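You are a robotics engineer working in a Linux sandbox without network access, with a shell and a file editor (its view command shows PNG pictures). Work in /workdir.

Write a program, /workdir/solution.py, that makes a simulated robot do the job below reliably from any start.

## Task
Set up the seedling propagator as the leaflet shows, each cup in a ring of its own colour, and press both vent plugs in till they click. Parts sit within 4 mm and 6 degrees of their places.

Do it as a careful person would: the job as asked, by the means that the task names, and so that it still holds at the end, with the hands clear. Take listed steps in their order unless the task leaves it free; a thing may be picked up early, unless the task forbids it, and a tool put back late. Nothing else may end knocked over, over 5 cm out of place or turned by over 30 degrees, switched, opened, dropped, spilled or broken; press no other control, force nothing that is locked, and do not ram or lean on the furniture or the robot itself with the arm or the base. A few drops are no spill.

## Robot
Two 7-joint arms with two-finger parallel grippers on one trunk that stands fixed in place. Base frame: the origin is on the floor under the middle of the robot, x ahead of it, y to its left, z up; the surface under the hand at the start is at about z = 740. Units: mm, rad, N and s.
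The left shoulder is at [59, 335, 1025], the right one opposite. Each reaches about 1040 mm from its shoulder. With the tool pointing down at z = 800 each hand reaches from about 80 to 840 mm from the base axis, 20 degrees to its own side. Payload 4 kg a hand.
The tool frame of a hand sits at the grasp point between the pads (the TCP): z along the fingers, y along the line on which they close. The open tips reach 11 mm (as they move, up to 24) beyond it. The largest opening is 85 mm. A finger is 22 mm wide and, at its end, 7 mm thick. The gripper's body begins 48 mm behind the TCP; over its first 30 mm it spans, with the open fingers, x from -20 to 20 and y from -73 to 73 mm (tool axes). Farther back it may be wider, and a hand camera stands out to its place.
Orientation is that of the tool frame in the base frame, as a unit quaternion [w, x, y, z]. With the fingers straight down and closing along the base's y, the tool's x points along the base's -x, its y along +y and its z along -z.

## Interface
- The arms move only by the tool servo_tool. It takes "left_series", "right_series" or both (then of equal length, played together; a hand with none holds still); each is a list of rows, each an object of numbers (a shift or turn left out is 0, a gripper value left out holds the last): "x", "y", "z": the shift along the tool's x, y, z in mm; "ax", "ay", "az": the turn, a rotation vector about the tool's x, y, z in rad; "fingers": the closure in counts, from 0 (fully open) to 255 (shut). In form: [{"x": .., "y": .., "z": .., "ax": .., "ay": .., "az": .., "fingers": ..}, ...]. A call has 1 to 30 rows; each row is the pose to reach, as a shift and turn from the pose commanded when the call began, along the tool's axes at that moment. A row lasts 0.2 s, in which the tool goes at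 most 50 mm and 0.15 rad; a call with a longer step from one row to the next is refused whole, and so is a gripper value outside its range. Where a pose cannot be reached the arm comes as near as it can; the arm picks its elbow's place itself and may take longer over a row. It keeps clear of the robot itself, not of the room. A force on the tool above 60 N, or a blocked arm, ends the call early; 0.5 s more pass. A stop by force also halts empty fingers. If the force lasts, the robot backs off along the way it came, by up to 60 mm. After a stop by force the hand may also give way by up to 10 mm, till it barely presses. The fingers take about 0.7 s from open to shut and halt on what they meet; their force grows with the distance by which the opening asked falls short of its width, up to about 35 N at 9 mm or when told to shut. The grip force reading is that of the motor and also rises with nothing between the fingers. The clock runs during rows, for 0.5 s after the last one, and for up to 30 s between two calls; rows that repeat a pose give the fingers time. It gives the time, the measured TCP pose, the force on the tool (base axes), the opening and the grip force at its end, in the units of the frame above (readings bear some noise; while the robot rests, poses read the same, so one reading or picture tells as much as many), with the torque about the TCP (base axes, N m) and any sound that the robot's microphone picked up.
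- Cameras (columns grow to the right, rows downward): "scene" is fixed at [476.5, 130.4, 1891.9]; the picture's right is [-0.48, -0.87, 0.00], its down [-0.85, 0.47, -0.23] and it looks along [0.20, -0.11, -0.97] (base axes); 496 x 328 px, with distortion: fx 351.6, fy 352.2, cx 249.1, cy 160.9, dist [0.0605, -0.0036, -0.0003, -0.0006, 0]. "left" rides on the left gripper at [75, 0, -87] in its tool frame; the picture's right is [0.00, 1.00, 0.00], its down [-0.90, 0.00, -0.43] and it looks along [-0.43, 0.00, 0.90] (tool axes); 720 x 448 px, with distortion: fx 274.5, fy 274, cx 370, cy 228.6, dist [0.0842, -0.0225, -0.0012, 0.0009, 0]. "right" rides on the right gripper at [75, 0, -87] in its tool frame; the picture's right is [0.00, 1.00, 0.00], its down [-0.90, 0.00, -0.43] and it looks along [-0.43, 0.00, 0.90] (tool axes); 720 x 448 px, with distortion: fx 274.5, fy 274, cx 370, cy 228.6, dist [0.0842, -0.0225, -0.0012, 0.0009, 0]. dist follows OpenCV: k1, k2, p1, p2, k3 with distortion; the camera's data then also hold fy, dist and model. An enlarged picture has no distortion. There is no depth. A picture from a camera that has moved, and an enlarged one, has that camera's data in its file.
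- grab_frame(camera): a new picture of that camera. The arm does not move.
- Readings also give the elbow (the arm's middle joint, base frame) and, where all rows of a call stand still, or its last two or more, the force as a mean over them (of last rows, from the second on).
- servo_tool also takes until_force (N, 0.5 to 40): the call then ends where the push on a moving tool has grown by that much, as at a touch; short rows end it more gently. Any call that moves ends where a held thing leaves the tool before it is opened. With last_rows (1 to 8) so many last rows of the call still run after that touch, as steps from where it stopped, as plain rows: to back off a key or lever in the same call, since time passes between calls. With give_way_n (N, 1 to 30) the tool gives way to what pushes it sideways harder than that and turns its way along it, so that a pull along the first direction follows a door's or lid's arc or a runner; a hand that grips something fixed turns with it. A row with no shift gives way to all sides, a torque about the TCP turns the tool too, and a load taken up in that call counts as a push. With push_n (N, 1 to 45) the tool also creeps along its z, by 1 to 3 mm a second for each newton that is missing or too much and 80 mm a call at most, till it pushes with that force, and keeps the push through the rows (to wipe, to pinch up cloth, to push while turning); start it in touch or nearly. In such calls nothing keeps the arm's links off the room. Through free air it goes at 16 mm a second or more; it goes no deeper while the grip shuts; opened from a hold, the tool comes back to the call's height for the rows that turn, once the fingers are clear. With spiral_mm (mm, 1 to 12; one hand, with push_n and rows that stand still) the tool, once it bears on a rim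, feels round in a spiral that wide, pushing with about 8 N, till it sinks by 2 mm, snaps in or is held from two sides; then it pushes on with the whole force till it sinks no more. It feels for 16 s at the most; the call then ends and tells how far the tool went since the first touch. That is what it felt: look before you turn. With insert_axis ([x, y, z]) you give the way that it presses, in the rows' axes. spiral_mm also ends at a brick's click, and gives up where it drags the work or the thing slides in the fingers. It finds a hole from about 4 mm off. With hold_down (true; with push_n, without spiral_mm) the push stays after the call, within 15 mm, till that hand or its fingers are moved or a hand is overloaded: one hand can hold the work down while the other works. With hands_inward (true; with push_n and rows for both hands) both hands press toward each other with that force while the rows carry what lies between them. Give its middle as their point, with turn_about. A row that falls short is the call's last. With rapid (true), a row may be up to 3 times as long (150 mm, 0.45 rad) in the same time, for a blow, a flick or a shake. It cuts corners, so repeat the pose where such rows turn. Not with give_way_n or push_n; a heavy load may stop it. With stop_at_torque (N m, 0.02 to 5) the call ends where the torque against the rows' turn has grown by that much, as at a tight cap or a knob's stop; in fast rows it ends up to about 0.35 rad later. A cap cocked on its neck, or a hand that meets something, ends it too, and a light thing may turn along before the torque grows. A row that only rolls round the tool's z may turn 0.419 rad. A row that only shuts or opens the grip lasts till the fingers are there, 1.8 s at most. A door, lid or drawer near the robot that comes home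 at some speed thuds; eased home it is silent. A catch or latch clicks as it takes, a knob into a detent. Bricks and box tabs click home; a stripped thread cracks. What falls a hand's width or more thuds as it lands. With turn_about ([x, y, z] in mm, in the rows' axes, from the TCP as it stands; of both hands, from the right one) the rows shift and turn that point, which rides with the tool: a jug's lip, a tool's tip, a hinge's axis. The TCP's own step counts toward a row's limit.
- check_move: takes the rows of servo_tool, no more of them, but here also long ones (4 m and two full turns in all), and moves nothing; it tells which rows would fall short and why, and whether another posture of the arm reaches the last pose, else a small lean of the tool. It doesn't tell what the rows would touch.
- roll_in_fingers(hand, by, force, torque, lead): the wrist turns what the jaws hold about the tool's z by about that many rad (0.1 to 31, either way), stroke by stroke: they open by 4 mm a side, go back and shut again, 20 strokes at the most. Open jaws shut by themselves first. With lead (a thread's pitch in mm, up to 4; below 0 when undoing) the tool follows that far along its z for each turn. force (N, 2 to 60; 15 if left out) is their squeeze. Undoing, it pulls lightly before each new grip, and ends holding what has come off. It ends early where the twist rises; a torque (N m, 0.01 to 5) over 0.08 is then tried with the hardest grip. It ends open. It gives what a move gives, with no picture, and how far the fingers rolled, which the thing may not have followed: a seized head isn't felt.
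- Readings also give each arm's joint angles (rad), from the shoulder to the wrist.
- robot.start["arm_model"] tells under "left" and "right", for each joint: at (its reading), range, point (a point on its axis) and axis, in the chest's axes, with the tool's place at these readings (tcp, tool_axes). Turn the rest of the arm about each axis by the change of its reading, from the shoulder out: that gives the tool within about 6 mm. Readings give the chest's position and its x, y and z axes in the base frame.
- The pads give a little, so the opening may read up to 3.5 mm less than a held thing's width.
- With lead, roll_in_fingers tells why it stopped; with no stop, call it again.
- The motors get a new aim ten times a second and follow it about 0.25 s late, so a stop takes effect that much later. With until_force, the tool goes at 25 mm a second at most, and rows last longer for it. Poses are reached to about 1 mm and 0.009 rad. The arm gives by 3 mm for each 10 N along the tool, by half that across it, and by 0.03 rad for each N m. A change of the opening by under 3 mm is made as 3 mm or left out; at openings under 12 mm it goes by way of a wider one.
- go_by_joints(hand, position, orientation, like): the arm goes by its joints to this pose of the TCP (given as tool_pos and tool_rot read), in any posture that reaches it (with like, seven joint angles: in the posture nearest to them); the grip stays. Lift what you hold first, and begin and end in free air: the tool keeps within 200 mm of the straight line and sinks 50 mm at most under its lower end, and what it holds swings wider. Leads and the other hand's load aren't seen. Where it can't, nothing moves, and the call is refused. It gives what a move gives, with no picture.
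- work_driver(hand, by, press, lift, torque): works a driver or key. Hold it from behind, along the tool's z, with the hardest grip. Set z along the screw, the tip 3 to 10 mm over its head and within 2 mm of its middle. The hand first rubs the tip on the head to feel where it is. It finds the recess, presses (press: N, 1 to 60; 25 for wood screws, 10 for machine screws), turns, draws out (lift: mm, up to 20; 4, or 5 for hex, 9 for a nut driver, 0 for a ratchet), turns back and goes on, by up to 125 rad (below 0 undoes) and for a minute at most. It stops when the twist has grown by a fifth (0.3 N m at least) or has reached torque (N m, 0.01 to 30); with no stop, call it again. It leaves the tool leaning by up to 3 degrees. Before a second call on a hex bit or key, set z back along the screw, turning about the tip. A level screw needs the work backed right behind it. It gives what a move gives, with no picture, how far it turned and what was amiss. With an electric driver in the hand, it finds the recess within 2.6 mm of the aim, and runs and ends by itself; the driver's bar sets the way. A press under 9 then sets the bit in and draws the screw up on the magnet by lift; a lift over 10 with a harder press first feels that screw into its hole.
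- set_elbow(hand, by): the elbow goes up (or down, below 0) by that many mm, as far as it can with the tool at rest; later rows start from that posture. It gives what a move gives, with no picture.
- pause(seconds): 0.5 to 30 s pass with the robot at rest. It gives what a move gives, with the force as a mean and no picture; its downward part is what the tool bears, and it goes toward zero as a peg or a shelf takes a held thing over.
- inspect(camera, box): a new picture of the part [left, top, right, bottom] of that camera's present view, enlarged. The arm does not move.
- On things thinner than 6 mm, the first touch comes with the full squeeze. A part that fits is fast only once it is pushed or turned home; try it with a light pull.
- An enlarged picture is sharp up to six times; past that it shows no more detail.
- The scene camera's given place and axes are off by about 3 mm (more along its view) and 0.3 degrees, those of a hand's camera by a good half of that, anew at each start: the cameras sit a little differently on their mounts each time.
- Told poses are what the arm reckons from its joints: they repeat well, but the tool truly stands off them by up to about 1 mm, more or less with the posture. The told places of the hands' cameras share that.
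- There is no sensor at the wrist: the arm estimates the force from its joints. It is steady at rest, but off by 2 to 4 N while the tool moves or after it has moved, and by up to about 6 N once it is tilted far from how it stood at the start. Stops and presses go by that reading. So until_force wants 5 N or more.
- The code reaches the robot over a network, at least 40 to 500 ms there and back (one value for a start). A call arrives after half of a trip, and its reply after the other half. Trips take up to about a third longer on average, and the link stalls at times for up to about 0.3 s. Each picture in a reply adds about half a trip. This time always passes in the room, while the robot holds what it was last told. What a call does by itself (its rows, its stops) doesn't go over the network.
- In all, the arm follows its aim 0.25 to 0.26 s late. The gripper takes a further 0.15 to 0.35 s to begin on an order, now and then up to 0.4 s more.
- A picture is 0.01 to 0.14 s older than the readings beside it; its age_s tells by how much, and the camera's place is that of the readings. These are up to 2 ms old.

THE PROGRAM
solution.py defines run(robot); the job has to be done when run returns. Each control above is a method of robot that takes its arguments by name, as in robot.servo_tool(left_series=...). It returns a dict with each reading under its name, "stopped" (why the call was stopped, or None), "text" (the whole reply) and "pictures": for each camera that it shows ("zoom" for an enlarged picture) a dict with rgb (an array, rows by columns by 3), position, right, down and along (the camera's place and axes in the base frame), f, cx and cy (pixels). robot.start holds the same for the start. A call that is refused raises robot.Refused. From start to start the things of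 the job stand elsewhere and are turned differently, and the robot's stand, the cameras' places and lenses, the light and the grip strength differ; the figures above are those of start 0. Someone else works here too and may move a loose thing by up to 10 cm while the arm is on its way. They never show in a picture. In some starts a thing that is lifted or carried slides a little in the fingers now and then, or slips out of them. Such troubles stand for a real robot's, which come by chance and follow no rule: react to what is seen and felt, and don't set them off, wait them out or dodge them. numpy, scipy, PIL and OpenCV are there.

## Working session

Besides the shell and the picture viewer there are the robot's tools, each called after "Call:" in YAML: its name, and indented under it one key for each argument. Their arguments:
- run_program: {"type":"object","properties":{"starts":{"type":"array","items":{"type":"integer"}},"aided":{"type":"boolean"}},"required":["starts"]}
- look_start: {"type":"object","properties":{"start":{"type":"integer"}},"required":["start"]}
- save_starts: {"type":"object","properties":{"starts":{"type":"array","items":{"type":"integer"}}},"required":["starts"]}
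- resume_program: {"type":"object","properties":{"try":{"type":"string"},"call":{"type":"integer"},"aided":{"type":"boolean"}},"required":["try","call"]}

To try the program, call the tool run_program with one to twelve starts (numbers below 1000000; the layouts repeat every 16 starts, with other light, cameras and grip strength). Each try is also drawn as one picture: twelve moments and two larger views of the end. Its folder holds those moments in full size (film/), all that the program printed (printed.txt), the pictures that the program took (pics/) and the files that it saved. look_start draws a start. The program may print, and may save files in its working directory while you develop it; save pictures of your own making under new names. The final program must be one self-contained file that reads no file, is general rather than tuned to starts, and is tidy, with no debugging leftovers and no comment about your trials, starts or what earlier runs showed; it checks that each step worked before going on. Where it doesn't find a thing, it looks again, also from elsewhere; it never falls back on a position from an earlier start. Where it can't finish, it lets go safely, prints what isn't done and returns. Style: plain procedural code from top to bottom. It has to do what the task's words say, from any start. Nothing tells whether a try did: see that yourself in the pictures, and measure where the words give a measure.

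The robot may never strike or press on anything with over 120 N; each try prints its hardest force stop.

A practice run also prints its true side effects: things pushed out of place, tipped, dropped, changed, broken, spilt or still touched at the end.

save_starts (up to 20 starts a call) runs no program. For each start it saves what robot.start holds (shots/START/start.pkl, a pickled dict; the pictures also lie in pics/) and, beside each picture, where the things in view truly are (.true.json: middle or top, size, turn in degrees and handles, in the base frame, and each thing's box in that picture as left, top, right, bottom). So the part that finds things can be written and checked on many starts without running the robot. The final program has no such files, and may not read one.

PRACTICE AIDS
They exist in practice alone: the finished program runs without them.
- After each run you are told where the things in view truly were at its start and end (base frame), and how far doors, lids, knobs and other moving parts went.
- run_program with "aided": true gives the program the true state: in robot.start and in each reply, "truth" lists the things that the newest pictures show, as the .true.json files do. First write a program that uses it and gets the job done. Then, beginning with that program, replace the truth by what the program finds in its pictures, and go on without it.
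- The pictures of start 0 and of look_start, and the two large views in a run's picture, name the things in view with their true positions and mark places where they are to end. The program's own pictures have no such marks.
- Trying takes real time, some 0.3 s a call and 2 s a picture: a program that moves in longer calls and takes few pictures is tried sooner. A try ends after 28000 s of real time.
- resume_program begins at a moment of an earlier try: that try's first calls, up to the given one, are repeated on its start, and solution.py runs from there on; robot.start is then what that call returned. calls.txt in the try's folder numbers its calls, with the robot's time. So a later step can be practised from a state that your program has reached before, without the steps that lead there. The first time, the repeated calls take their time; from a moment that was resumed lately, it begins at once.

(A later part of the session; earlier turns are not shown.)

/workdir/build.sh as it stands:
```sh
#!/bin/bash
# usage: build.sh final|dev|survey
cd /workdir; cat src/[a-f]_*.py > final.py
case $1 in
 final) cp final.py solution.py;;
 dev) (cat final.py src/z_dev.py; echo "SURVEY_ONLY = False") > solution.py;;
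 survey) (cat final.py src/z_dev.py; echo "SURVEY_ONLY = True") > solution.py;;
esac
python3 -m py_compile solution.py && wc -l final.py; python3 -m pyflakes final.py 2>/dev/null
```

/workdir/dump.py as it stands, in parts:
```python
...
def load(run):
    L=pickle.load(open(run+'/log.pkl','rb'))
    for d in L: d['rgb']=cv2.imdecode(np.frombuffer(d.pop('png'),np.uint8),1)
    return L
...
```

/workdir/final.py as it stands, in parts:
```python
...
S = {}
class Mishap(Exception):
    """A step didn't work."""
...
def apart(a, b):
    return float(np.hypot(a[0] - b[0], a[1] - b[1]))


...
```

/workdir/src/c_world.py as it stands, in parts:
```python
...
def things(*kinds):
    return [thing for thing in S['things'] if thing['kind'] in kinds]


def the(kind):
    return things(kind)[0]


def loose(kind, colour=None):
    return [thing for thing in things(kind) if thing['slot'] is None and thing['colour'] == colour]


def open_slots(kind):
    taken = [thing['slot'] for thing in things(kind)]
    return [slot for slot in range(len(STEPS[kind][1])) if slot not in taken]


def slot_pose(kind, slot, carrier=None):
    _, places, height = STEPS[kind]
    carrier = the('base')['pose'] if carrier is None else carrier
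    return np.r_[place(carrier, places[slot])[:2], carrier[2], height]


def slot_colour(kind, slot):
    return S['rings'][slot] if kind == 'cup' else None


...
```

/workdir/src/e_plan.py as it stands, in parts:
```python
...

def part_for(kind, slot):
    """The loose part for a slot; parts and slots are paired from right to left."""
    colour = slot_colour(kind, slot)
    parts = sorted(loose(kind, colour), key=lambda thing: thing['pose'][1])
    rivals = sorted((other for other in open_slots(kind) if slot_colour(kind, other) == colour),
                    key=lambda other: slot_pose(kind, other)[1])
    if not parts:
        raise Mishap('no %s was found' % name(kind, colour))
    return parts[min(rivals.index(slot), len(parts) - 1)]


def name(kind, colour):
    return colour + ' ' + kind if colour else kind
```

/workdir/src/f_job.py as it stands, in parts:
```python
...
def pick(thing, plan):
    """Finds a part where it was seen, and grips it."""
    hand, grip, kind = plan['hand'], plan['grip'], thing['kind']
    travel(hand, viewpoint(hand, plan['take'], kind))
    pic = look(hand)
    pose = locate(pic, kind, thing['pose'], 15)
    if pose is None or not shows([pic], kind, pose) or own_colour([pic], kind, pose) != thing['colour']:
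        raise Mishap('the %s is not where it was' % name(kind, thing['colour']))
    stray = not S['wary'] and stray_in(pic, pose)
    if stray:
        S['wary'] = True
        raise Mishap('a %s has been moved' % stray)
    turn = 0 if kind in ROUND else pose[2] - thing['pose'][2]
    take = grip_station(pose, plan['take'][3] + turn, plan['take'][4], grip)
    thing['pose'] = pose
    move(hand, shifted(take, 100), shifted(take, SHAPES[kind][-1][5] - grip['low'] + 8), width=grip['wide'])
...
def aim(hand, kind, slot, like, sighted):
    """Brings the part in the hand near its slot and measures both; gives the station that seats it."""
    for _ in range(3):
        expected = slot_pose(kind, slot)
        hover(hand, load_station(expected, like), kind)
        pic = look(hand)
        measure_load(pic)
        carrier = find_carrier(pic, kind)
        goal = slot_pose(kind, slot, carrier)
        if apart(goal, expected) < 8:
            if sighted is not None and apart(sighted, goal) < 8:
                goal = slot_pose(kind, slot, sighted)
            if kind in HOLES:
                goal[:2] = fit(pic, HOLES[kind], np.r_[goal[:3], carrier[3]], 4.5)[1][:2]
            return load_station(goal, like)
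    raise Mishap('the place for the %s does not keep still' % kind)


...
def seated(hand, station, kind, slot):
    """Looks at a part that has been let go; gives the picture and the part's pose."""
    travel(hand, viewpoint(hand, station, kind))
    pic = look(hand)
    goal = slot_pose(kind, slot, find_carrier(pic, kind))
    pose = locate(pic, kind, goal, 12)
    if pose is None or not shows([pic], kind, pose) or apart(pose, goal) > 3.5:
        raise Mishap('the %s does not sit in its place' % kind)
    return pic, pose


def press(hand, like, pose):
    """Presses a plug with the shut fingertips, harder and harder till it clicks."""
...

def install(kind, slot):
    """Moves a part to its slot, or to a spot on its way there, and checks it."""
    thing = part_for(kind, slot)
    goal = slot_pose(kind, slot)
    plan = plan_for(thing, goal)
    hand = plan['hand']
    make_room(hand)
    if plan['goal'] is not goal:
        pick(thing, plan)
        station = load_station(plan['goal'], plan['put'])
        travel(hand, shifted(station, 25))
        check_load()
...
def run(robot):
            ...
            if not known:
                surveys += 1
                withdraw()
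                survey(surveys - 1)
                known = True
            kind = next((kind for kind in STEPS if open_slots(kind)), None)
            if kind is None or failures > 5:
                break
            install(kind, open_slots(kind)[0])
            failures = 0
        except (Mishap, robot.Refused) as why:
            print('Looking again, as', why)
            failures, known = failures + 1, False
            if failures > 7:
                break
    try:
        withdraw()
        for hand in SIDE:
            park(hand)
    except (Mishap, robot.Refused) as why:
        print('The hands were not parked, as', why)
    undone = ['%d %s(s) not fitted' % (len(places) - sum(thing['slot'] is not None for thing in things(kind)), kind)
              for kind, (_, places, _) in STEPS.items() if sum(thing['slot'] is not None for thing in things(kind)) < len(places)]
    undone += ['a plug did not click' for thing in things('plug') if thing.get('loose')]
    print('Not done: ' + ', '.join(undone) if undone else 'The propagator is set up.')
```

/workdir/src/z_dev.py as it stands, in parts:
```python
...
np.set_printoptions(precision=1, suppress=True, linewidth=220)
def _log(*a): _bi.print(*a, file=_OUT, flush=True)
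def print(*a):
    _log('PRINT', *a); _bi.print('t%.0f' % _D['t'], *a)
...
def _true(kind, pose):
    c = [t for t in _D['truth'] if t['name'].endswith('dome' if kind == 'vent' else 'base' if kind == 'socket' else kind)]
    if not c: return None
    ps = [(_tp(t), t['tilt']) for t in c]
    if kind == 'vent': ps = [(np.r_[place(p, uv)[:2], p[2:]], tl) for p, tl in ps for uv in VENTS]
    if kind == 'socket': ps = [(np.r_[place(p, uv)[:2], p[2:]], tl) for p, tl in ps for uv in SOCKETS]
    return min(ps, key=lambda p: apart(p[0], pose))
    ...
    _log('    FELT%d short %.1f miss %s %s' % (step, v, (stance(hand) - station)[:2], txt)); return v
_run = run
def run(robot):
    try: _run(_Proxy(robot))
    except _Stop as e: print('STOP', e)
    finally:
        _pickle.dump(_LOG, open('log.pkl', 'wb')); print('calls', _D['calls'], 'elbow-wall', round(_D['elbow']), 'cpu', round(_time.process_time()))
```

```bash
cd /workdir; python3 - <<'E'
def sub(path, old, new):
    s=open(path).read(); assert s.count(old)==1, (path, old, s.count(old)); open(path,'w').write(s.replace(old,new))
e='src/e_plan.py'
s=open(e).read(); a=s.index('def part_for('); b=s.index('def name(')
s=s[:a]+'''def next_part(kind):
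    """A loose part and its slot. One that is in the base already goes first; the others are paired from right to left."""
    def slots_for(colour):
        return sorted((slot for slot in open_slots(kind) if slot_colour(kind, slot) == colour),
                      key=lambda slot: slot_pose(kind, slot)[1])
    parts = sorted((thing for thing in things(kind) if thing['slot'] is None), key=lambda thing: thing['pose'][1])
    for part in parts:
        if part['pose'][3] > 2 and slots_for(part['colour']):
            return part, min(slots_for(part['colour']), key=lambda slot: apart(slot_pose(kind, slot), part['pose']))
    for slot in open_slots(kind):
        colour = slot_colour(kind, slot)
        fitting = [part for part in parts if part['colour'] == colour]
        if fitting:
            return fitting[min(slots_for(colour).index(slot), len(fitting) - 1)], slot
    raise Mishap('no fitting %s was found' % kind)
'''
open(e,'w').write(s)
sub('src/c_world.py','''def loose(kind, colour=None):
    return [thing for thing in things(kind) if thing['slot'] is None and thing['colour'] == colour]


''','')
f='src/f_job.py'
sub(f,"% name(kind, thing['colour']))","% kind)")
sub(f,'''def install(kind, slot):
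    """Moves a part to its slot, or to a spot on its way there, and checks it."""
    thing = part_for(kind, slot)
''','''def install(kind):
    """Moves a part to its slot, or to a spot on its way there, and checks it."""
    thing, slot = next_part(kind)
''')
sub(f,"install(kind, open_slots(kind)[0])","install(kind)")
sub(f,"apart(pose, goal) > 3.5","apart(pose, goal) > 4.5")
sub(f,"""        for _ in range(3):
            if 'snap' not in S['heard']:
                press(hand, station, pose)
                pic, pose = seated(hand, station, kind, slot)
        thing['loose'] = 'snap' not in S['heard']
""","""        for _ in range(2):
            if 'snap' not in S['heard']:
                press(hand, station, pose)
                pic, pose = seated(hand, station, kind, slot)
        if 'snap' not in S['heard']:
            raise Mishap('the plug did not click')
""")
sub(f,"""    undone += ['a plug did not click' for thing in things('plug') if thing.get('loose')]
""","")
z='src/z_dev.py'
sub(z,"def _log(*a)","def name(k, c): return c + ' ' + k if c else k\ndef _log(*a)")
sub(z,"_run = run","""_run = run
def _brief():
    out = []
    base = _true('base', the('base')['pose'])
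    for t in _D['truth']:
        if t['tilt'] > 3: out.append('%s TILT %s at %s' % (t['name'], t['tilt'], t['centre']))
    return out""")
sub(z,"round(_time.process_time()))","round(_time.process_time()), *_brief())")
E
sed -i '/base = _true(.base., the/d' src/z_dev.py; ./build.sh dev
```

```text
1011 final.py
```

Call:
run_program:
  starts: [38,40,41,42,43,44,45,46,47,48,49,50]
  aided: true

```text
start 38: the program ran to its end; ended at 612 s after 295 calls; force stops 0; side effects: none; picture: runs/016_start38/film.png
truly, at the start (base frame, mm): deck leg middle [715.0, 264.0, 762.0], turned -85.0 degrees; deck leg middle [685.0, 101.0, 762.0], turned -65.0 degrees; deck leg middle [731.0, 87.0, 762.0], turned -111.0 degrees; deck leg middle [537.0, 213.0, 762.0], turned 68.0 degrees; cup deck middle [917.0, -500.0, 756.0], turned -85.0 degrees; red seedling cup middle [717.0, -332.0, 782.0], turned 148.0 degrees; white seedling cup middle [592.0, -333.0, 782.0], turned 178.0 degrees; yellow seedling cup middle [676.0, -635.0, 782.0], turned -151.0 degrees; yellow seedling cup middle [607.0, -431.0, 782.0], turned 65.0 degrees; white seedling cup middle [604.0, -118.0, 782.0], turned 15.0 degrees; red seedling cup middle [723.0, -440.0, 782.0], turned -106.0 degrees; clear dome middle [908.0, 230.0, 805.0], turned -178.0 degrees; vent plug middle [636.0, -51.0, 749.0], turned 117.0 degrees; vent plug middle [647.0, -213.0, 749.0], turned -108.0 degrees; propagator base middle [773.0, -145.0, 755.0], turned -90.0 degrees
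truly, at the end (base frame, mm): deck leg middle [711.0, -45.0, 766.0], turned -112.0 degrees; deck leg middle [711.0, -243.0, 766.0], turned -144.0 degrees; deck leg middle [837.0, -44.0, 766.0], turned 40.0 degrees; cup deck middle [774.0, -143.0, 794.0], turned -90.0 degrees; red seedling cup middle [817.0, -78.0, 791.0], turned 115.0 degrees; white seedling cup middle [733.0, -142.0, 791.0], turned -167.0 degrees; yellow seedling cup middle [816.0, -209.0, 791.0], turned -56.0 degrees; yellow seedling cup middle [733.0, -77.0, 791.0], turned 35.0 degrees; white seedling cup middle [816.0, -142.0, 791.0], turned -3.0 degrees; red seedling cup middle [876.0, -296.0, 764.0], turned -47.0 degrees; clear dome middle [916.0, 292.0, 805.0], turned -178.0 degrees; vent plug middle [636.0, -51.0, 749.0], turned 117.0 degrees; vent plug middle [647.0, -213.0, 749.0], turned -108.0 degrees; propagator base middle [773.0, -144.0, 755.0], turned -90.0 degrees
t374 Looking again, as the right hand did not get through: stopped in row 7 (right hand): the held thing left the tool; the commanded pose is now the measured one
t403 Looking again, as no fitting cup was found
t443 Looking again, as no fitting cup was found
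t482 Looking again, as no fitting cup was found
t520 Looking again, as no fitting cup was found
t558 Looking again, as no fitting cup was found
t612 Not done: 1 cup(s) not fitted, 1 dome(s) not fitted, 2 plug(s) not fitted
t612 calls 295 elbow-wall 212 cpu 138 red seedling cup TILT 77 at [876.0, -296.0, 764.0]

start 40: the program ran to its end; ended at 698 s after 300 calls; force stops 0; side effects: none; picture: runs/016_start40/film.png
truly, at the start (base frame, mm): deck leg middle [627.0, -29.0, 762.0], turned 77.0 degrees; deck leg middle [609.0, 237.0, 762.0], turned 91.0 degrees; deck leg middle [546.0, 14.0, 762.0], turned 30.0 degrees; deck leg middle [652.0, 104.0, 762.0], turned 94.0 degrees; cup deck middle [824.0, -368.0, 756.0], turned -90.0 degrees; red seedling cup middle [661.0, -454.0, 782.0], turned 2.0 degrees; white seedling cup middle [550.0, -283.0, 782.0], turned -62.0 degrees; yellow seedling cup middle [669.0, -574.0, 782.0], turned 23.0 degrees; yellow seedling cup middle [618.0, -374.0, 782.0], turned -16.0 degrees; white seedling cup middle [589.0, -166.0, 782.0], turned 86.0 degrees; red seedling cup middle [683.0, -279.0, 782.0], turned 18.0 degrees; clear dome middle [888.0, 288.0, 805.0], turned -155.0 degrees; vent plug middle [586.0, 133.0, 749.0], turned -104.0 degrees; vent plug middle [549.0, -59.0, 749.0], turned -23.0 degrees
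truly, at the end (base frame, mm): deck leg middle [711.0, -194.0, 766.0], turned 43.0 degrees; deck leg middle [712.0, 4.0, 766.0], turned 53.0 degrees; deck leg middle [838.0, 4.0, 766.0], turned 81.0 degrees; cup deck middle [775.0, -95.0, 794.0], turned -90.0 degrees; red seedling cup middle [689.0, -456.0, 764.0], turned 111.0 degrees; white seedling cup middle [734.0, -94.0, 791.0], turned -49.0 degrees; yellow seedling cup middle [817.0, -161.0, 791.0], turned 114.0 degrees; yellow seedling cup middle [734.0, -29.0, 791.0], turned -49.0 degrees; white seedling cup middle [818.0, -95.0, 791.0], turned 77.0 degrees; red seedling cup middle [817.0, -30.0, 791.0], turned -4.0 degrees; clear dome middle [888.0, 288.0, 805.0], turned -155.0 degrees; vent plug middle [586.0, 133.0, 749.0], turned -104.0 degrees; vent plug middle [549.0, -59.0, 749.0], turned -23.0 degrees
t444 Looking again, as the right hand did not get through: stopped in row 8 (right hand): the held thing left the tool; the commanded pose is now the measured one
t475 Looking again, as no fitting cup was found
t515 Looking again, as no fitting cup was found
t555 Looking again, as no fitting cup was found
t598 Looking again, as no fitting cup was found
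t640 Looking again, as no fitting cup was found
t698 Not done: 1 cup(s) not fitted, 1 dome(s) not fitted, 2 plug(s) not fitted
t698 calls 300 elbow-wall 212 cpu 138 red seedling cup TILT 77 at [689.0, -456.0, 764.0]

start 41: the program ran to its end; ended at 776 s after 398 calls; force stops 0; side effects: pg vent on the floor; picture: runs/016_start41/film.png
truly, at the start (base frame, mm): deck leg middle [671.0, 174.0, 762.0], turned 106.0 degrees; deck leg middle [679.0, 300.0, 762.0], turned 83.0 degrees; deck leg middle [632.0, 215.0, 762.0], turned -4.0 degrees; deck leg middle [582.0, 97.0, 762.0], turned -132.0 degrees; cup deck middle [872.0, -285.0, 756.0], turned -102.0 degrees; red seedling cup middle [716.0, -384.0, 782.0], turned -55.0 degrees; white seedling cup middle [651.0, 87.0, 782.0], turned -62.0 degrees; yellow seedling cup middle [608.0, -384.0, 782.0], turned 7.0 degrees; yellow seedling cup middle [715.0, -263.0, 782.0], turned -38.0 degrees; white seedling cup middle [615.0, -245.0, 782.0], turned -89.0 degrees; red seedling cup middle [641.0, -50.0, 782.0], turned -178.0 degrees; clear dome middle [835.0, 325.0, 805.0], turned 75.0 degrees; vent plug middle [604.0, 12.0, 749.0], turned -16.0 degrees; vent plug middle [674.0, -166.0, 749.0], turned 166.0 degrees
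truly, at the end (base frame, mm): deck leg middle [758.0, 105.0, 766.0], turned 89.0 degrees; deck leg middle [885.0, 105.0, 766.0], turned -10.0 degrees; deck leg middle [759.0, -93.0, 766.0], turned -119.0 degrees; cup deck middle [822.0, 7.0, 794.0], turned -90.0 degrees; red seedling cup middle [780.0, -60.0, 791.0], turned -2.0 degrees; white seedling cup middle [865.0, 6.0, 791.0], turned -41.0 degrees; yellow seedling cup middle [865.0, -60.0, 791.0], turned 59.0 degrees; yellow seedling cup middle [780.0, 72.0, 791.0], turned -36.0 degrees; white seedling cup middle [781.0, 6.0, 791.0], turned -75.0 degrees; red seedling cup middle [865.0, 73.0, 791.0], turned 166.0 degrees; clear dome middle [822.0, 5.0, 823.0], turned 90.0 degrees; vent plug middle [822.0, 80.0, 874.0], turned -175.0 degrees
t186 Looking again, as the deck is not between the fingers
t514 Looking again, as the plug does not sit in its place
t585 Looking again, as no fitting plug was found
t606 Looking again, as no fitting plug was found
t638 Looking again, as no way was found to move the plug
t669 Looking again, as no fitting plug was found
t700 Looking again, as no fitting plug was found
t732 Looking again, as no fitting plug was found
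t776 Not done: 1 plug(s) not fitted
t776 calls 398 elbow-wall 154 cpu 149 vent plug TILT 35 at [975.0, 918.0, 11.0]

start 42: the program ran to its end; ended at 602 s after 253 calls; force stops 0; side effects: none; picture: runs/016_start42/film.png
truly, at the start (base frame, mm): deck leg middle [647.0, 240.0, 762.0], turned 32.0 degrees; deck leg middle [548.0, 417.0, 762.0], turned 134.0 degrees; deck leg middle [641.0, 310.0, 762.0], turned -104.0 degrees; deck leg middle [588.0, 237.0, 762.0], turned -147.0 degrees; cup deck middle [732.0, -217.0, 756.0], turned -79.0 degrees; red seedling cup middle [581.0, -272.0, 782.0], turned -147.0 degrees; white seedling cup middle [543.0, 46.0, 782.0], turned 60.0 degrees; yellow seedling cup middle [820.0, -403.0, 782.0], turned -2.0 degrees; yellow seedling cup middle [627.0, -35.0, 782.0], turned -169.0 degrees; white seedling cup middle [613.0, 30.0, 782.0], turned 176.0 degrees; red seedling cup middle [568.0, -182.0, 782.0], turned -174.0 degrees; clear dome middle [841.0, 433.0, 805.0], turned -151.0 degrees; vent plug middle [626.0, 143.0, 749.0], turned 143.0 degrees; vent plug middle [543.0, -64.0, 749.0], turned 59.0 degrees; propagator base middle [773.0, 55.0, 755.0], turned -90.0 degrees
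truly, at the end (base frame, mm): deck leg middle [711.0, 155.0, 766.0], turned 46.0 degrees; deck leg middle [686.0, 269.0, 749.0], turned 48.0 degrees; deck leg middle [837.0, 155.0, 766.0], turned -94.0 degrees; deck leg middle [837.0, -44.0, 766.0], turned -152.0 degrees; cup deck middle [732.0, -217.0, 756.0], turned -79.0 degrees; red seedling cup middle [581.0, -272.0, 782.0], turned -147.0 degrees; white seedling cup middle [543.0, 46.0, 782.0], turned 60.0 degrees; yellow seedling cup middle [820.0, -403.0, 782.0], turned -2.0 degrees; yellow seedling cup middle [627.0, -35.0, 782.0], turned -169.0 degrees; white seedling cup middle [613.0, 30.0, 782.0], turned 176.0 degrees; red seedling cup middle [568.0, -182.0, 782.0], turned -174.0 degrees; clear dome middle [841.0, 433.0, 805.0], turned -151.0 degrees; vent plug middle [626.0, 143.0, 749.0], turned 143.0 degrees; vent plug middle [543.0, -64.0, 749.0], turned 59.0 degrees
t126 Looking again, as the left hand did not get through: stopped in row 9 (left hand): the held thing left the tool; the commanded pose is now the measured one
t173 Looking again, as the leg is not where it was
t221 Looking again, as a leg has been moved
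t297 Looking again, as the leg was not gripped
t346 Looking again, as the leg is not where it was
t398 Looking again, as the leg is not between the fingers
t446 Looking again, as the leg is not where it was
t500 Looking again, as the leg was not gripped
t557 Looking again, as the leg is not between the fingers
t602 Not done: 1 leg(s) not fitted, 1 deck(s) not fitted, 6 cup(s) not fitted, 1 dome(s) not fitted, 2 plug(s) not fitted
t602 calls 253 elbow-wall 214 cpu 196 deck leg TILT 97 at [686.0, 269.0, 749.0]

start 43: the program ran to its end; ended at 600 s after 297 calls; force stops 0; side effects: none; picture: runs/016_start43/film.png
truly, at the start (base frame, mm): deck leg middle [634.0, 6.0, 762.0], turned 113.0 degrees; deck leg middle [722.0, 71.0, 762.0], turned -101.0 degrees; deck leg middle [681.0, 154.0, 762.0], turned -80.0 degrees; deck leg middle [620.0, 122.0, 762.0], turned -113.0 degrees; cup deck middle [876.0, -469.0, 756.0], turned 92.0 degrees; red seedling cup middle [711.0, -325.0, 782.0], turned -175.0 degrees; white seedling cup middle [611.0, -97.0, 782.0], turned 168.0 degrees; yellow seedling cup middle [678.0, -532.0, 782.0], turned 23.0 degrees; yellow seedling cup middle [616.0, -276.0, 782.0], turned -124.0 degrees; white seedling cup middle [551.0, -450.0, 782.0], turned 21.0 degrees; red seedling cup middle [682.0, -428.0, 782.0], turned 95.0 degrees; clear dome middle [841.0, 276.0, 805.0], turned -114.0 degrees; vent plug middle [642.0, 252.0, 749.0], turned 114.0 degrees; vent plug middle [580.0, 196.0, 749.0], turned -67.0 degrees; propagator base middle [773.0, -95.0, 755.0], turned -90.0 degrees
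truly, at the end (base frame, mm): deck leg middle [838.0, -194.0, 766.0], turned 99.0 degrees; deck leg middle [712.0, -194.0, 766.0], turned 171.0 degrees; deck leg middle [712.0, 4.0, 766.0], turned -110.0 degrees; deck leg middle [838.0, 4.0, 766.0], turned -126.0 degrees; cup deck middle [775.0, -95.0, 794.0], turned 90.0 degrees; red seedling cup middle [818.0, -29.0, 791.0], turned 174.0 degrees; white seedling cup middle [816.0, -96.0, 791.0], turned 153.0 degrees; yellow seedling cup middle [816.0, -162.0, 791.0], turned 111.0 degrees; yellow seedling cup middle [734.0, -29.0, 791.0], turned -126.0 degrees; white seedling cup middle [733.0, -95.0, 791.0], turned 51.0 degrees; red seedling cup middle [733.0, -161.0, 791.0], turned 146.0 degrees; clear dome middle [775.0, -94.0, 823.0], turned -89.0 degrees; vent plug middle [774.0, -19.0, 874.0], turned 100.0 degrees
t599 The propagator is set up.
t599 calls 297 elbow-wall 220 cpu 61

start 44: the program ran to its end; ended at 562 s after 286 calls; force stops 0; side effects: none; picture: runs/016_start44/film.png
truly, at the start (base frame, mm): deck leg middle [531.0, -295.0, 762.0], turned 166.0 degrees; deck leg middle [547.0, 242.0, 762.0], turned 11.0 degrees; deck leg middle [599.0, 127.0, 762.0], turned 166.0 degrees; deck leg middle [624.0, 308.0, 762.0], turned 117.0 degrees; cup deck middle [813.0, -420.0, 756.0], turned -90.0 degrees; red seedling cup middle [615.0, -364.0, 782.0], turned -13.0 degrees; white seedling cup middle [544.0, -585.0, 782.0], turned -84.0 degrees; yellow seedling cup middle [677.0, -562.0, 782.0], turned -57.0 degrees; yellow seedling cup middle [627.0, -469.0, 782.0], turned 6.0 degrees; white seedling cup middle [627.0, -279.0, 782.0], turned -143.0 degrees;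 red seedling cup middle [533.0, -367.0, 782.0], turned 147.0 degrees; clear dome middle [805.0, 226.0, 805.0], turned -95.0 degrees; vent plug middle [563.0, -208.0, 749.0], turned 114.0 degrees; vent plug middle [610.0, 31.0, 749.0], turned 82.0 degrees; propagator base middle [773.0, -145.0, 755.0], turned -90.0 degrees
truly, at the end (base frame, mm): deck leg middle [837.0, -244.0, 766.0], turned 178.0 degrees; deck leg middle [837.0, -46.0, 766.0], turned -16.0 degrees; deck leg middle [711.0, -244.0, 766.0], turned 125.0 degrees; deck leg middle [710.0, -46.0, 766.0], turned 131.0 degrees; cup deck middle [773.0, -145.0, 794.0], turned -90.0 degrees; red seedling cup middle [815.0, -79.0, 791.0], turned -43.0 degrees; white seedling cup middle [731.0, -144.0, 791.0], turned -44.0 degrees; yellow seedling cup middle [816.0, -210.0, 791.0], turned 40.0 degrees; yellow seedling cup middle [731.0, -77.0, 791.0], turned -22.0 degrees; white seedling cup middle [815.0, -145.0, 791.0], turned -135.0 degrees; red seedling cup middle [731.0, -210.0, 791.0], turned -160.0 degrees; clear dome middle [774.0, -145.0, 823.0], turned -89.0 degrees; vent plug middle [775.0, -220.0, 874.0], turned 107.0 degrees; vent plug middle [773.0, -70.0, 874.0], turned 80.0 degrees; propagator base middle [774.0, -145.0, 755.0], turned -90.0 degrees
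t562 The propagator is set up.
t562 calls 286 elbow-wall 234 cpu 61

start 45: the program ran to its end; ended at 552 s after 298 calls; force stops 0; side effects: none; picture: runs/016_start45/film.png
truly, at the start (base frame, mm): deck leg middle [581.0, -5.0, 762.0], turned -151.0 degrees; deck leg middle [659.0, 292.0, 762.0], turned 83.0 degrees; deck leg middle [651.0, 478.0, 762.0], turned -79.0 degrees; deck leg middle [742.0, 295.0, 762.0], turned 111.0 degrees; cup deck middle [881.0, -226.0, 756.0], turned -85.0 degrees; red seedling cup middle [665.0, -116.0, 782.0], turned -83.0 degrees; white seedling cup middle [627.0, 98.0, 782.0], turned -27.0 degrees; yellow seedling cup middle [722.0, -439.0, 782.0], turned -180.0 degrees; yellow seedling cup middle [661.0, -206.0, 782.0], turned 21.0 degrees; white seedling cup middle [601.0, -299.0, 782.0], turned -27.0 degrees; red seedling cup middle [718.0, -304.0, 782.0], turned -144.0 degrees; clear dome middle [1026.0, 402.0, 805.0], turned -174.0 degrees; vent plug middle [587.0, -231.0, 749.0], turned 126.0 degrees; vent plug middle [594.0, 208.0, 749.0], turned 35.0 degrees; propagator base middle [823.0, 55.0, 755.0], turned -90.0 degrees
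truly, at the end (base frame, mm): deck leg middle [758.0, -43.0, 766.0], turned -128.0 degrees; deck leg middle [884.0, -43.0, 766.0], turned 64.0 degrees; deck leg middle [760.0, 156.0, 766.0], turned -85.0 degrees; deck leg middle [886.0, 154.0, 766.0], turned 103.0 degrees; cup deck middle [821.0, 57.0, 794.0], turned -91.0 degrees; red seedling cup middle [864.0, 123.0, 791.0], turned -92.0 degrees; white seedling cup middle [780.0, 57.0, 791.0], turned -27.0 degrees; yellow seedling cup middle [863.0, -10.0, 791.0], turned -130.0 degrees; yellow seedling cup middle [780.0, 124.0, 791.0], turned 15.0 degrees; white seedling cup middle [864.0, 56.0, 791.0], turned 41.0 degrees; red seedling cup middle [778.0, -10.0, 791.0], turned -103.0 degrees; clear dome middle [822.0, 56.0, 823.0], turned -91.0 degrees; vent plug middle [821.0, -19.0, 874.0], turned 57.0 degrees; vent plug middle [823.0, 131.0, 874.0], turned 34.0 degrees
t552 The propagator is set up.
t552 calls 298 elbow-wall 124 cpu 66

start 46: the program ran to its end; ended at 545 s after 301 calls; force stops 0; side effects: none; picture: runs/016_start46/film.png
truly, at the start (base frame, mm): deck leg middle [549.0, 257.0, 762.0], turned -37.0 degrees; deck leg middle [638.0, 16.0, 762.0], turned -167.0 degrees; deck leg middle [635.0, -148.0, 762.0], turned 80.0 degrees; deck leg middle [591.0, 186.0, 762.0], turned 180.0 degrees; cup deck middle [854.0, -460.0, 756.0], turned -125.0 degrees; red seedling cup middle [640.0, -503.0, 782.0], turned 137.0 degrees; white seedling cup middle [651.0, -317.0, 782.0], turned -178.0 degrees; yellow seedling cup middle [626.0, -231.0, 782.0], turned 114.0 degrees; yellow seedling cup middle [574.0, -313.0, 782.0], turned 11.0 degrees; white seedling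 cup middle [535.0, -498.0, 782.0], turned 178.0 degrees; red seedling cup middle [555.0, -181.0, 782.0], turned 90.0 degrees; clear dome middle [786.0, 221.0, 805.0], turned 166.0 degrees; vent plug middle [534.0, 95.0, 749.0], turned 172.0 degrees; vent plug middle [646.0, -402.0, 749.0], turned -35.0 degrees
truly, at the end (base frame, mm): deck leg middle [707.0, 3.0, 766.0], turned -78.0 degrees; deck leg middle [835.0, -194.0, 766.0], turned 154.0 degrees; deck leg middle [709.0, -195.0, 766.0], turned 78.0 degrees; deck leg middle [834.0, 4.0, 766.0], turned 161.0 degrees; cup deck middle [772.0, -96.0, 794.0], turned -90.0 degrees; red seedling cup middle [731.0, -162.0, 791.0], turned -166.0 degrees; white seedling cup middle [814.0, -97.0, 791.0], turned -179.0 degrees; yellow seedling cup middle [728.0, -30.0, 791.0], turned 110.0 degrees; yellow seedling cup middle [816.0, -163.0, 791.0], turned 82.0 degrees; white seedling cup middle [729.0, -96.0, 791.0], turned -149.0 degrees; red seedling cup middle [814.0, -30.0, 791.0], turned 69.0 degrees; clear dome middle [769.0, -96.0, 823.0], turned 90.0 degrees; vent plug middle [768.0, -21.0, 874.0], turned 169.0 degrees; vent plug middle [769.0, -171.0, 874.0], turned -21.0 degrees
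t545 The propagator is set up.
t545 calls 301 elbow-wall 204 cpu 65

start 47: the program ran to its end; ended at 624 s after 290 calls; force stops 0; side effects: none; picture: runs/016_start47/film.png
truly, at the start (base frame, mm): deck leg middle [661.0, 330.0, 762.0], turned 168.0 degrees; deck leg middle [624.0, 85.0, 762.0], turned 66.0 degrees; deck leg middle [646.0, 137.0, 762.0], turned 72.0 degrees; deck leg middle [541.0, 123.0, 762.0], turned 127.0 degrees; cup deck middle [829.0, -325.0, 756.0], turned -88.0 degrees; red seedling cup middle [534.0, -345.0, 782.0], turned -56.0 degrees; white seedling cup middle [626.0, -491.0, 782.0], turned -141.0 degrees; yellow seedling cup middle [671.0, -410.0, 782.0], turned 50.0 degrees; yellow seedling cup middle [610.0, -39.0, 782.0], turned 56.0 degrees; white seedling cup middle [655.0, -245.0, 782.0], turned -103.0 degrees; red seedling cup middle [599.0, -150.0, 782.0], turned -117.0 degrees; clear dome middle [817.0, 305.0, 805.0], turned -90.0 degrees; vent plug middle [539.0, 255.0, 749.0], turned 79.0 degrees; vent plug middle [597.0, -216.0, 749.0], turned -2.0 degrees; propagator base middle [773.0, -45.0, 755.0], turned -90.0 degrees
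truly, at the end (base frame, mm): deck leg middle [710.0, 55.0, 766.0], turned 166.0 degrees; deck leg middle [836.0, -143.0, 766.0], turned 55.0 degrees; deck leg middle [836.0, 55.0, 766.0], turned 33.0 degrees; deck leg middle [710.0, -143.0, 766.0], turned 78.0 degrees; cup deck middle [772.0, -44.0, 794.0], turned -90.0 degrees; red seedling cup middle [730.0, -110.0, 791.0], turned -168.0 degrees; white seedling cup middle [730.0, -44.0, 791.0], turned -129.0 degrees; yellow seedling cup middle [815.0, -110.0, 791.0], turned 95.0 degrees; yellow seedling cup middle [731.0, 22.0, 791.0], turned -98.0 degrees; white seedling cup middle [815.0, -45.0, 791.0], turned -56.0 degrees; red seedling cup middle [777.0, 47.0, 806.0], turned -101.0 degrees; clear dome middle [773.0, -43.0, 823.0], turned -90.0 degrees; vent plug middle [773.0, 32.0, 874.0], turned 60.0 degrees; vent plug middle [773.0, -118.0, 874.0], turned 1.0 degrees
t624 The propagator is set up.
t624 calls 290 elbow-wall 173 cpu 61 red seedling cup TILT 74 at [777.0, 47.0, 806.0]

start 48: the program ran to its end; ended at 578 s after 314 calls; force stops 0; side effects: none; picture: runs/016_start48/film.png
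truly, at the start (base frame, mm): deck leg middle [535.0, -5.0, 762.0], turned -88.0 degrees; deck leg middle [555.0, 201.0, 762.0], turned -133.0 degrees; deck leg middle [564.0, 299.0, 762.0], turned -104.0 degrees; deck leg middle [572.0, 421.0, 762.0], turned -180.0 degrees; cup deck middle [803.0, -324.0, 756.0], turned -87.0 degrees; red seedling cup middle [597.0, -274.0, 782.0], turned -106.0 degrees; white seedling cup middle [605.0, -71.0, 782.0], turned -7.0 degrees; yellow seedling cup middle [654.0, -455.0, 782.0], turned -37.0 degrees; yellow seedling cup middle [616.0, 3.0, 782.0], turned 62.0 degrees; white seedling cup middle [608.0, -201.0, 782.0], turned 110.0 degrees; red seedling cup middle [647.0, -350.0, 782.0], turned 90.0 degrees; clear dome middle [763.0, 273.0, 805.0], turned -96.0 degrees; vent plug middle [541.0, -169.0, 749.0], turned 12.0 degrees; vent plug middle [570.0, 104.0, 749.0], turned 96.0 degrees; propagator base middle [773.0, -45.0, 755.0], turned -90.0 degrees
truly, at the end (base frame, mm): deck leg middle [718.0, -149.0, 766.0], turned -122.0 degrees; deck leg middle [844.0, -144.0, 766.0], turned -172.0 degrees; deck leg middle [835.0, 54.0, 766.0], turned -121.0 degrees; deck leg middle [710.0, 49.0, 766.0], turned 172.0 degrees; cup deck middle [776.0, -48.0, 794.0], turned -87.0 degrees; red seedling cup middle [815.0, 21.0, 791.0], turned -116.0 degrees; white seedling cup middle [819.0, -46.0, 791.0], turned -45.0 degrees; yellow seedling cup middle [822.0, -112.0, 791.0], turned -9.0 degrees; yellow seedling cup middle [733.0, 16.0, 791.0], turned 31.0 degrees; white seedling cup middle [735.0, -50.0, 791.0], turned 100.0 degrees; red seedling cup middle [788.0, -142.0, 807.0], turned 31.0 degrees; clear dome middle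 [777.0, -48.0, 823.0], turned -87.0 degrees; vent plug middle [781.0, -122.0, 874.0], turned 8.0 degrees; vent plug middle [774.0, 27.0, 874.0], turned 97.0 degrees
t246 Looking again, as the left hand did not get through: it fell short
t578 The propagator is set up.
t578 calls 314 elbow-wall 200 cpu 77 red seedling cup TILT 77 at [788.0, -142.0, 807.0]

start 49: the program ran to its end; ended at 537 s after 300 calls; force stops 0; side effects: none; picture: runs/016_start49/film.png
truly, at the start (base frame, mm): deck leg middle [621.0, 227.0, 762.0], turned -176.0 degrees; deck leg middle [640.0, 160.0, 762.0], turned -162.0 degrees; deck leg middle [622.0, 316.0, 762.0], turned -158.0 degrees; deck leg middle [546.0, 21.0, 762.0], turned 100.0 degrees; cup deck middle [879.0, -361.0, 756.0], turned 77.0 degrees; red seedling cup middle [688.0, -318.0, 782.0], turned -50.0 degrees; white seedling cup middle [586.0, -357.0, 782.0], turned -128.0 degrees; yellow seedling cup middle [568.0, -47.0, 782.0], turned 31.0 degrees; yellow seedling cup middle [581.0, -254.0, 782.0], turned 75.0 degrees; white seedling cup middle [559.0, -498.0, 782.0], turned 113.0 degrees; red seedling cup middle [678.0, -237.0, 782.0], turned 16.0 degrees; clear dome middle [798.0, 289.0, 805.0], turned -97.0 degrees; vent plug middle [598.0, 35.0, 749.0], turned 76.0 degrees; vent plug middle [589.0, -136.0, 749.0], turned 68.0 degrees; propagator base middle [773.0, -45.0, 755.0], turned -90.0 degrees
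truly, at the end (base frame, mm): deck leg middle [835.0, 55.0, 766.0], turned 157.0 degrees; deck leg middle [710.0, 55.0, 766.0], turned -146.0 degrees; deck leg middle [709.0, -144.0, 766.0], turned 112.0 degrees; cup deck middle [772.0, -45.0, 794.0], turned 90.0 degrees; red seedling cup middle [730.0, -111.0, 791.0], turned -5.0 degrees; white seedling cup middle [731.0, -44.0, 791.0], turned -103.0 degrees; yellow seedling cup middle [730.0, 21.0, 791.0], turned 18.0 degrees; yellow seedling cup middle [815.0, -111.0, 791.0], turned 133.0 degrees; white seedling cup middle [816.0, -45.0, 791.0], turned 129.0 degrees; red seedling cup middle [815.0, 22.0, 791.0], turned 7.0 degrees; clear dome middle [772.0, -45.0, 823.0], turned -90.0 degrees; vent plug middle [771.0, 30.0, 874.0], turned 80.0 degrees; vent plug middle [772.0, -120.0, 874.0], turned 61.0 degrees
t537 The propagator is set up.
t537 calls 300 elbow-wall 148 cpu 61

start 50: the program ran to its end; ended at 678 s after 308 calls; force stops 0; side effects: none; picture: runs/016_start50/film.png
truly, at the start (base frame, mm): deck leg middle [642.0, 162.0, 762.0], turned 152.0 degrees; deck leg middle [596.0, 456.0, 762.0], turned 114.0 degrees; deck leg middle [624.0, 279.0, 762.0], turned 155.0 degrees; deck leg middle [595.0, 112.0, 762.0], turned -45.0 degrees; cup deck middle [913.0, -286.0, 756.0], turned -113.0 degrees; red seedling cup middle [713.0, -363.0, 782.0], turned -168.0 degrees; white seedling cup middle [630.0, -413.0, 782.0], turned -12.0 degrees; yellow seedling cup middle [563.0, -160.0, 782.0], turned 131.0 degrees; yellow seedling cup middle [581.0, -272.0, 782.0], turned -172.0 degrees; white seedling cup middle [630.0, -41.0, 782.0], turned -164.0 degrees; red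 seedling cup middle [722.0, -203.0, 782.0], turned 122.0 degrees; clear dome middle [764.0, 322.0, 805.0], turned -91.0 degrees; vent plug middle [538.0, 236.0, 749.0], turned 80.0 degrees; vent plug middle [569.0, -21.0, 749.0], turned 16.0 degrees
truly, at the end (base frame, mm): deck leg middle [836.0, -93.0, 766.0], turned 149.0 degrees; deck leg middle [709.0, 104.0, 766.0], turned 115.0 degrees; deck leg middle [835.0, 105.0, 766.0], turned 132.0 degrees; deck leg middle [710.0, -94.0, 766.0], turned -43.0 degrees; cup deck middle [773.0, 6.0, 794.0], turned -90.0 degrees; red seedling cup middle [731.0, -59.0, 791.0], turned -126.0 degrees; white seedling cup middle [731.0, 7.0, 791.0], turned 20.0 degrees; yellow seedling cup middle [732.0, 72.0, 791.0], turned 122.0 degrees; yellow seedling cup middle [815.0, -59.0, 791.0], turned -109.0 degrees; white seedling cup middle [816.0, 6.0, 791.0], turned 173.0 degrees; red seedling cup middle [814.0, 71.0, 791.0], turned 91.0 degrees; clear dome middle [773.0, 6.0, 823.0], turned -89.0 degrees; vent plug middle [772.0, 81.0, 874.0], turned 39.0 degrees; vent plug middle [774.0, -69.0, 874.0], turned 7.0 degrees
t678 The propagator is set up.
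t678 calls 308 elbow-wall 142 cpu 61
```

```bash
cd /workdir; grep -H SLID runs/016*/log.txt | cut -c6-200; for s in 47 48 41; do echo == $s; grep -nE "PLAN|PRINT|SLID" runs/016_start$s/log.txt | cut -c1-150 | tail -n +5 | head -24; done; python3 - <<'E'
import pickle
for s in (47,48,41):
    L=pickle.load(open('/workdir/runs/016_start%d/log.pkl'%s,'rb'))
    for i,d in enumerate(L):
        t=[(x['name'],x['centre'],x['tilt']) for x in d['truth'] if x['tilt']>4]
        if t: print(s,i,d['tag'],t); break
E
```

```text
016_start38/log.txt:SLID cup deck 197.8 tool frame [-1.   0.   2.6] world [ 0.9 -0.  -2.6] tilt 0 at [713.0, -144.0, 821.0]
016_start38/log.txt:SLID red seedling cup 374.2 tool frame [-52.5 118.4 113.9] world [  50.3 -109.4 -123.5] tilt 77 at [784.0, -469.0, 764.0]
016_start40/log.txt:SLID red seedling cup 444.4 tool frame [-101.1  131.    81.2] world [   6.5 -136.7 -123.4] tilt 78 at [702.0, -451.0, 764.0]
016_start42/log.txt:SLID deck leg 125.9 tool frame [-35.8  24.9 103. ] world [  33.1  -20.5 -104.9] tilt 0 at [647.0, 240.0, 762.0]
016_start46/log.txt:SLID cup deck 182.8 tool frame [-3.8 -0.3  4.2] world [-0.7  0.3 -5.6] tilt 0 at [709.0, -98.0, 820.0]
016_start46/log.txt:SLID cup deck 188.6 tool frame [-0.3 -0.1 -0.1] world [-0.3  0.1 -0. ] tilt 3 at [771.0, -98.0, 800.0]
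016_start49/log.txt:SLID deck leg 107.4 tool frame [-1.6  0.3  2.7] world [ 0.8 -0.8 -3. ] tilt 0 at [788.0, -117.0, 814.0]
016_start49/log.txt:SLID deck leg 123.4 tool frame [-2.3  1.   1.3] world [-0.9 -0.7 -2.6] tilt 0 at [837.0, -143.0, 773.0]
016_start49/log.txt:SLID cup deck 218.6 tool frame [-2.  -0.8  2.3] world [-0.3  0.8 -3. ] tilt 0 at [772.0, -43.0, 808.0]
016_start49/log.txt:SLID yellow seedling cup 376.9 tool frame [-2.2 -0.5  3.2] world [ 0.4  0.4 -3.8] tilt 1 at [688.0, 61.0, 883.0]
016_start50/log.txt:SLID vent plug 587.7 tool frame [-0.2  0.1 -0.6] world [-0.5  0.   0.4] tilt 5 at [734.0, 93.0, 905.0]
== 47
154:PLAN deck [ 830. -325.  -87.    0.] -> [774.5 -44.2 -89.8  38. ] effort 1.4 right [ 3. 35.] [ 0.2 35. ] 50 0.0s
191:PLAN white cup [ 657.5 -245.     0.     0. ] -> [817.1 -43.4 -89.7   9. ] effort 5.5 right [ 7.8 35. ] [-0.4 35. ] 45 0.1s
221:PLAN red cup [ 600. -150.    0.    0.] -> [816.8  22.8 -90.2   9. ] effort 9.0 left [-38.9  40. ] [-70.9  40. ] 45 0.2s
252:PLAN yellow cup [ 672.5 -410.     0.     0. ] -> [ 816.4 -108.1  -90.2    9. ] effort 9.2 right [-16.4  40. ] [65.5 40. ] 45 0.1s
283:PLAN white cup [ 627.5 -492.5    0.     0. ] -> [732.2 -43.  -90.2   9. ] effort 4.7 right [-14.1  35. ] [21.7 35. ] 45 0.1s
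313:PLAN yellow cup [612.5 -37.5   0.    0. ] -> [732.9  23.5 -90.2   9. ] effort 5.7 left [-31.3  35. ] [-43.  35.] 45 0.2s
344:PLAN red cup [ 535. -345.    0.    0.] -> [ 732.3 -107.3  -90.3    9. ] effort 6.5 right [-1.1 30. ] [47.3 30. ] 45 0.1s
375:PLAN dome [817.5 305.  -90.    0. ] -> [774.3 -42.8 -90.2  18. ] effort 1.8 left [ 0. 40.] [-0.2 40. ] 60 0.0s
416:PLAN plug [540. 255.   0.   0.] -> [774.5  31.3 -89.7 125. ] effort 1.9 left [-8.4 35. ] [-21.4  35. ] 26 0.1s
462:PLAN plug [ 597.5 -215.     0.     0. ] -> [ 773.2 -118.   -90.7  125. ] effort 1.9 right [11.4 35. ] [15.7 35. ] 26 0.2s
510:PRINT The propagator is set up.
511:PRINT calls 290 elbow-wall 173 cpu 61 red seedling cup TILT 74 at [777.0, 47.0, 806.0]
== 48
157:PLAN deck [ 805. -325.  -87.    0.] -> [772.9 -45.  -89.8  38. ] effort 1.4 right [ 3. 35.] [ 0.2 35. ] 50 0.0s
192:PLAN white cup [607.5 -72.5   0.    0. ] -> [815.4 -44.4 -89.8   9. ] effort 5.6 right [23.4 35. ] [-0.4 35. ] 45 0.2s
222:PLAN red cup [ 600.  -277.5    0.     0. ] -> [814.2  21.6 -89.8   9. ] effort 13.0 left [-5.6 45. ] [-71.1  45. ] 45 0.1s
229:PRINT Looking again, as the left hand did not get through: it fell short
246:PLAN red cup [ 597.5 -272.5    0.     0. ] -> [817.   23.5 -90.    9. ] effort 14.6 left [-85.5  35. ] [-60.9  35. ] 45 0.1s
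280:PLAN yellow cup [ 655. -460.    0.    0.] -> [ 815.3 -112.5  -89.6    9. ] effort 9.0 right [-10.8  40. ] [65.3 40. ] 45 0.1s
311:PLAN white cup [ 607.5 -202.5    0.     0. ] -> [729.4 -45.2 -90.    9. ] effort 4.7 right [12.3 35. ] [21.7 35. ] 45 0.2s
341:PLAN yellow cup [617.5   2.5   0.    0. ] -> [729.5  21.4 -89.9   9. ] effort 5.5 left [-28.3  35. ] [-43.3  35. ] 45 0.2s
373:PLAN red cup [ 647.5 -350.     0.     0. ] -> [ 732.1 -112.2  -89.7    9. ] effort 5.8 right [-1.3 35. ] [46.9 35. ] 45 0.1s
407:PLAN dome [765.  272.5 -96.    0. ] -> [771.9 -45.4 -90.   18. ] effort 1.8 left [-6. 40.] [ 0. 40.] 60 0.0s
446:PLAN plug [572.5 102.5   0.    0. ] -> [775.   29.5 -89.5 125. ] effort 2.0 left [-22.1  35. ] [-21.5  35. ] 26 0.2s
490:PLAN plug [ 542.5 -170.     0.     0. ] -> [ 781.6 -125.   -87.8  125. ] effort 2.0 right [16.9 35. ] [15. 35.] 26 0.1s
539:PRINT The propagator is set up.
540:PRINT calls 314 elbow-wall 200 cpu 77 red seedling cup TILT 77 at [788.0, -142.0, 807.0]
== 41
152:PLAN deck [ 872.5 -285.  -102.     0. ] -> [823.4   6.6 -90.   38. ] effort 2.2 right [-12.  40.] [ 0. 40.] 50 0.0s
167:PRINT Looking again, as the deck is not between the fingers
186:PLAN deck [ 907.5 -347.5  -99.     0. ] -> [822.5   5.  -90.   38. ] effort 1.9 right [-9. 40.] [ 0. 40.] 50 0.0s
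222:PLAN white cup [652.5  87.5   0.    0. ] -> [865.5   4.6 -89.8   9. ] effort 8.5 left [-20.8  40. ] [-0.9 40. ] 45 0.1s
256:PLAN red cup [645. -50.   0.   0.] -> [865.   73.3 -90.    9. ] effort 12.4 left [-30.8  40. ] [-46.8  40. ] 45 0.1s
286:PLAN yellow cup [ 610.  -387.5    0.     0. ] -> [866.  -58.7 -89.7   9. ] effort 12.7 right [-4.9 40. ] [47.7 40. ] 45 0.1s
317:PLAN white cup [ 617.5 -247.5    0.     0. ] -> [780.6   5.2 -90.    9. ] effort 4.6 right [ 8.1 35. ] [23.5 35. ] 45 0.2s
349:PLAN yellow cup [ 717.5 -265.     0.     0. ] -> [780.6  71.  -89.7   9. ] effort 6.6 left [-39.9  45. ] [-38.7  45. ] 45 0.1s
380:PLAN red cup [ 720.  -387.5    0.     0. ] -> [781.2 -57.5 -90.2   9. ] effort 5.8 right [-4.2 35. ] [49.6 35. ] 45 0.1s
411:PLAN dome [ 837.5  327.5 -105.     0. ] -> [822.8   5.8 -90.1  18. ] effort 2.3 left [-15.  40.] [-0.1 40. ] 60 0.0s
446:PLAN plug [605.   12.5   0.    0. ] -> [823.9  82.4 -90.1 125. ] effort 2.0 left [-28.1  35. ] [-17.  35.] 26 0.2s
479:PRINT Looking again, as the plug does not sit in its place
494:PLAN plug [ 675. -165.    0.    0.] -> [822.5  80.  -90.  125. ] effort 2.0 left [-36.5  35. ] [-17.2  35. ] 26 0.2s
539:PRINT Looking again, as no fitting plug was found
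554:PRINT Looking again, as no fitting plug was found
570:PRINT Looking again, as no way was found to move the plug
586:PRINT Looking again, as no fitting plug was found
602:PRINT Looking again, as no fitting plug was found
618:PRINT Looking again, as no fitting plug was found
635:PRINT Not done: 1 plug(s) not fitted
636:PRINT calls 398 elbow-wall 154 cpu 149 vent plug TILT 35 at [975.0, 918.0, 11.0]
47 55 seated/look dome [('red seedling cup', [777.0, 47.0, 806.0], 74)]
48 67 seated/look plug [('red seedling cup', [788.0, -142.0, 807.0], 77)]
41 68 seated/look plug [('vent plug', [1134.0, 910.0, 25.0], 49)]
```

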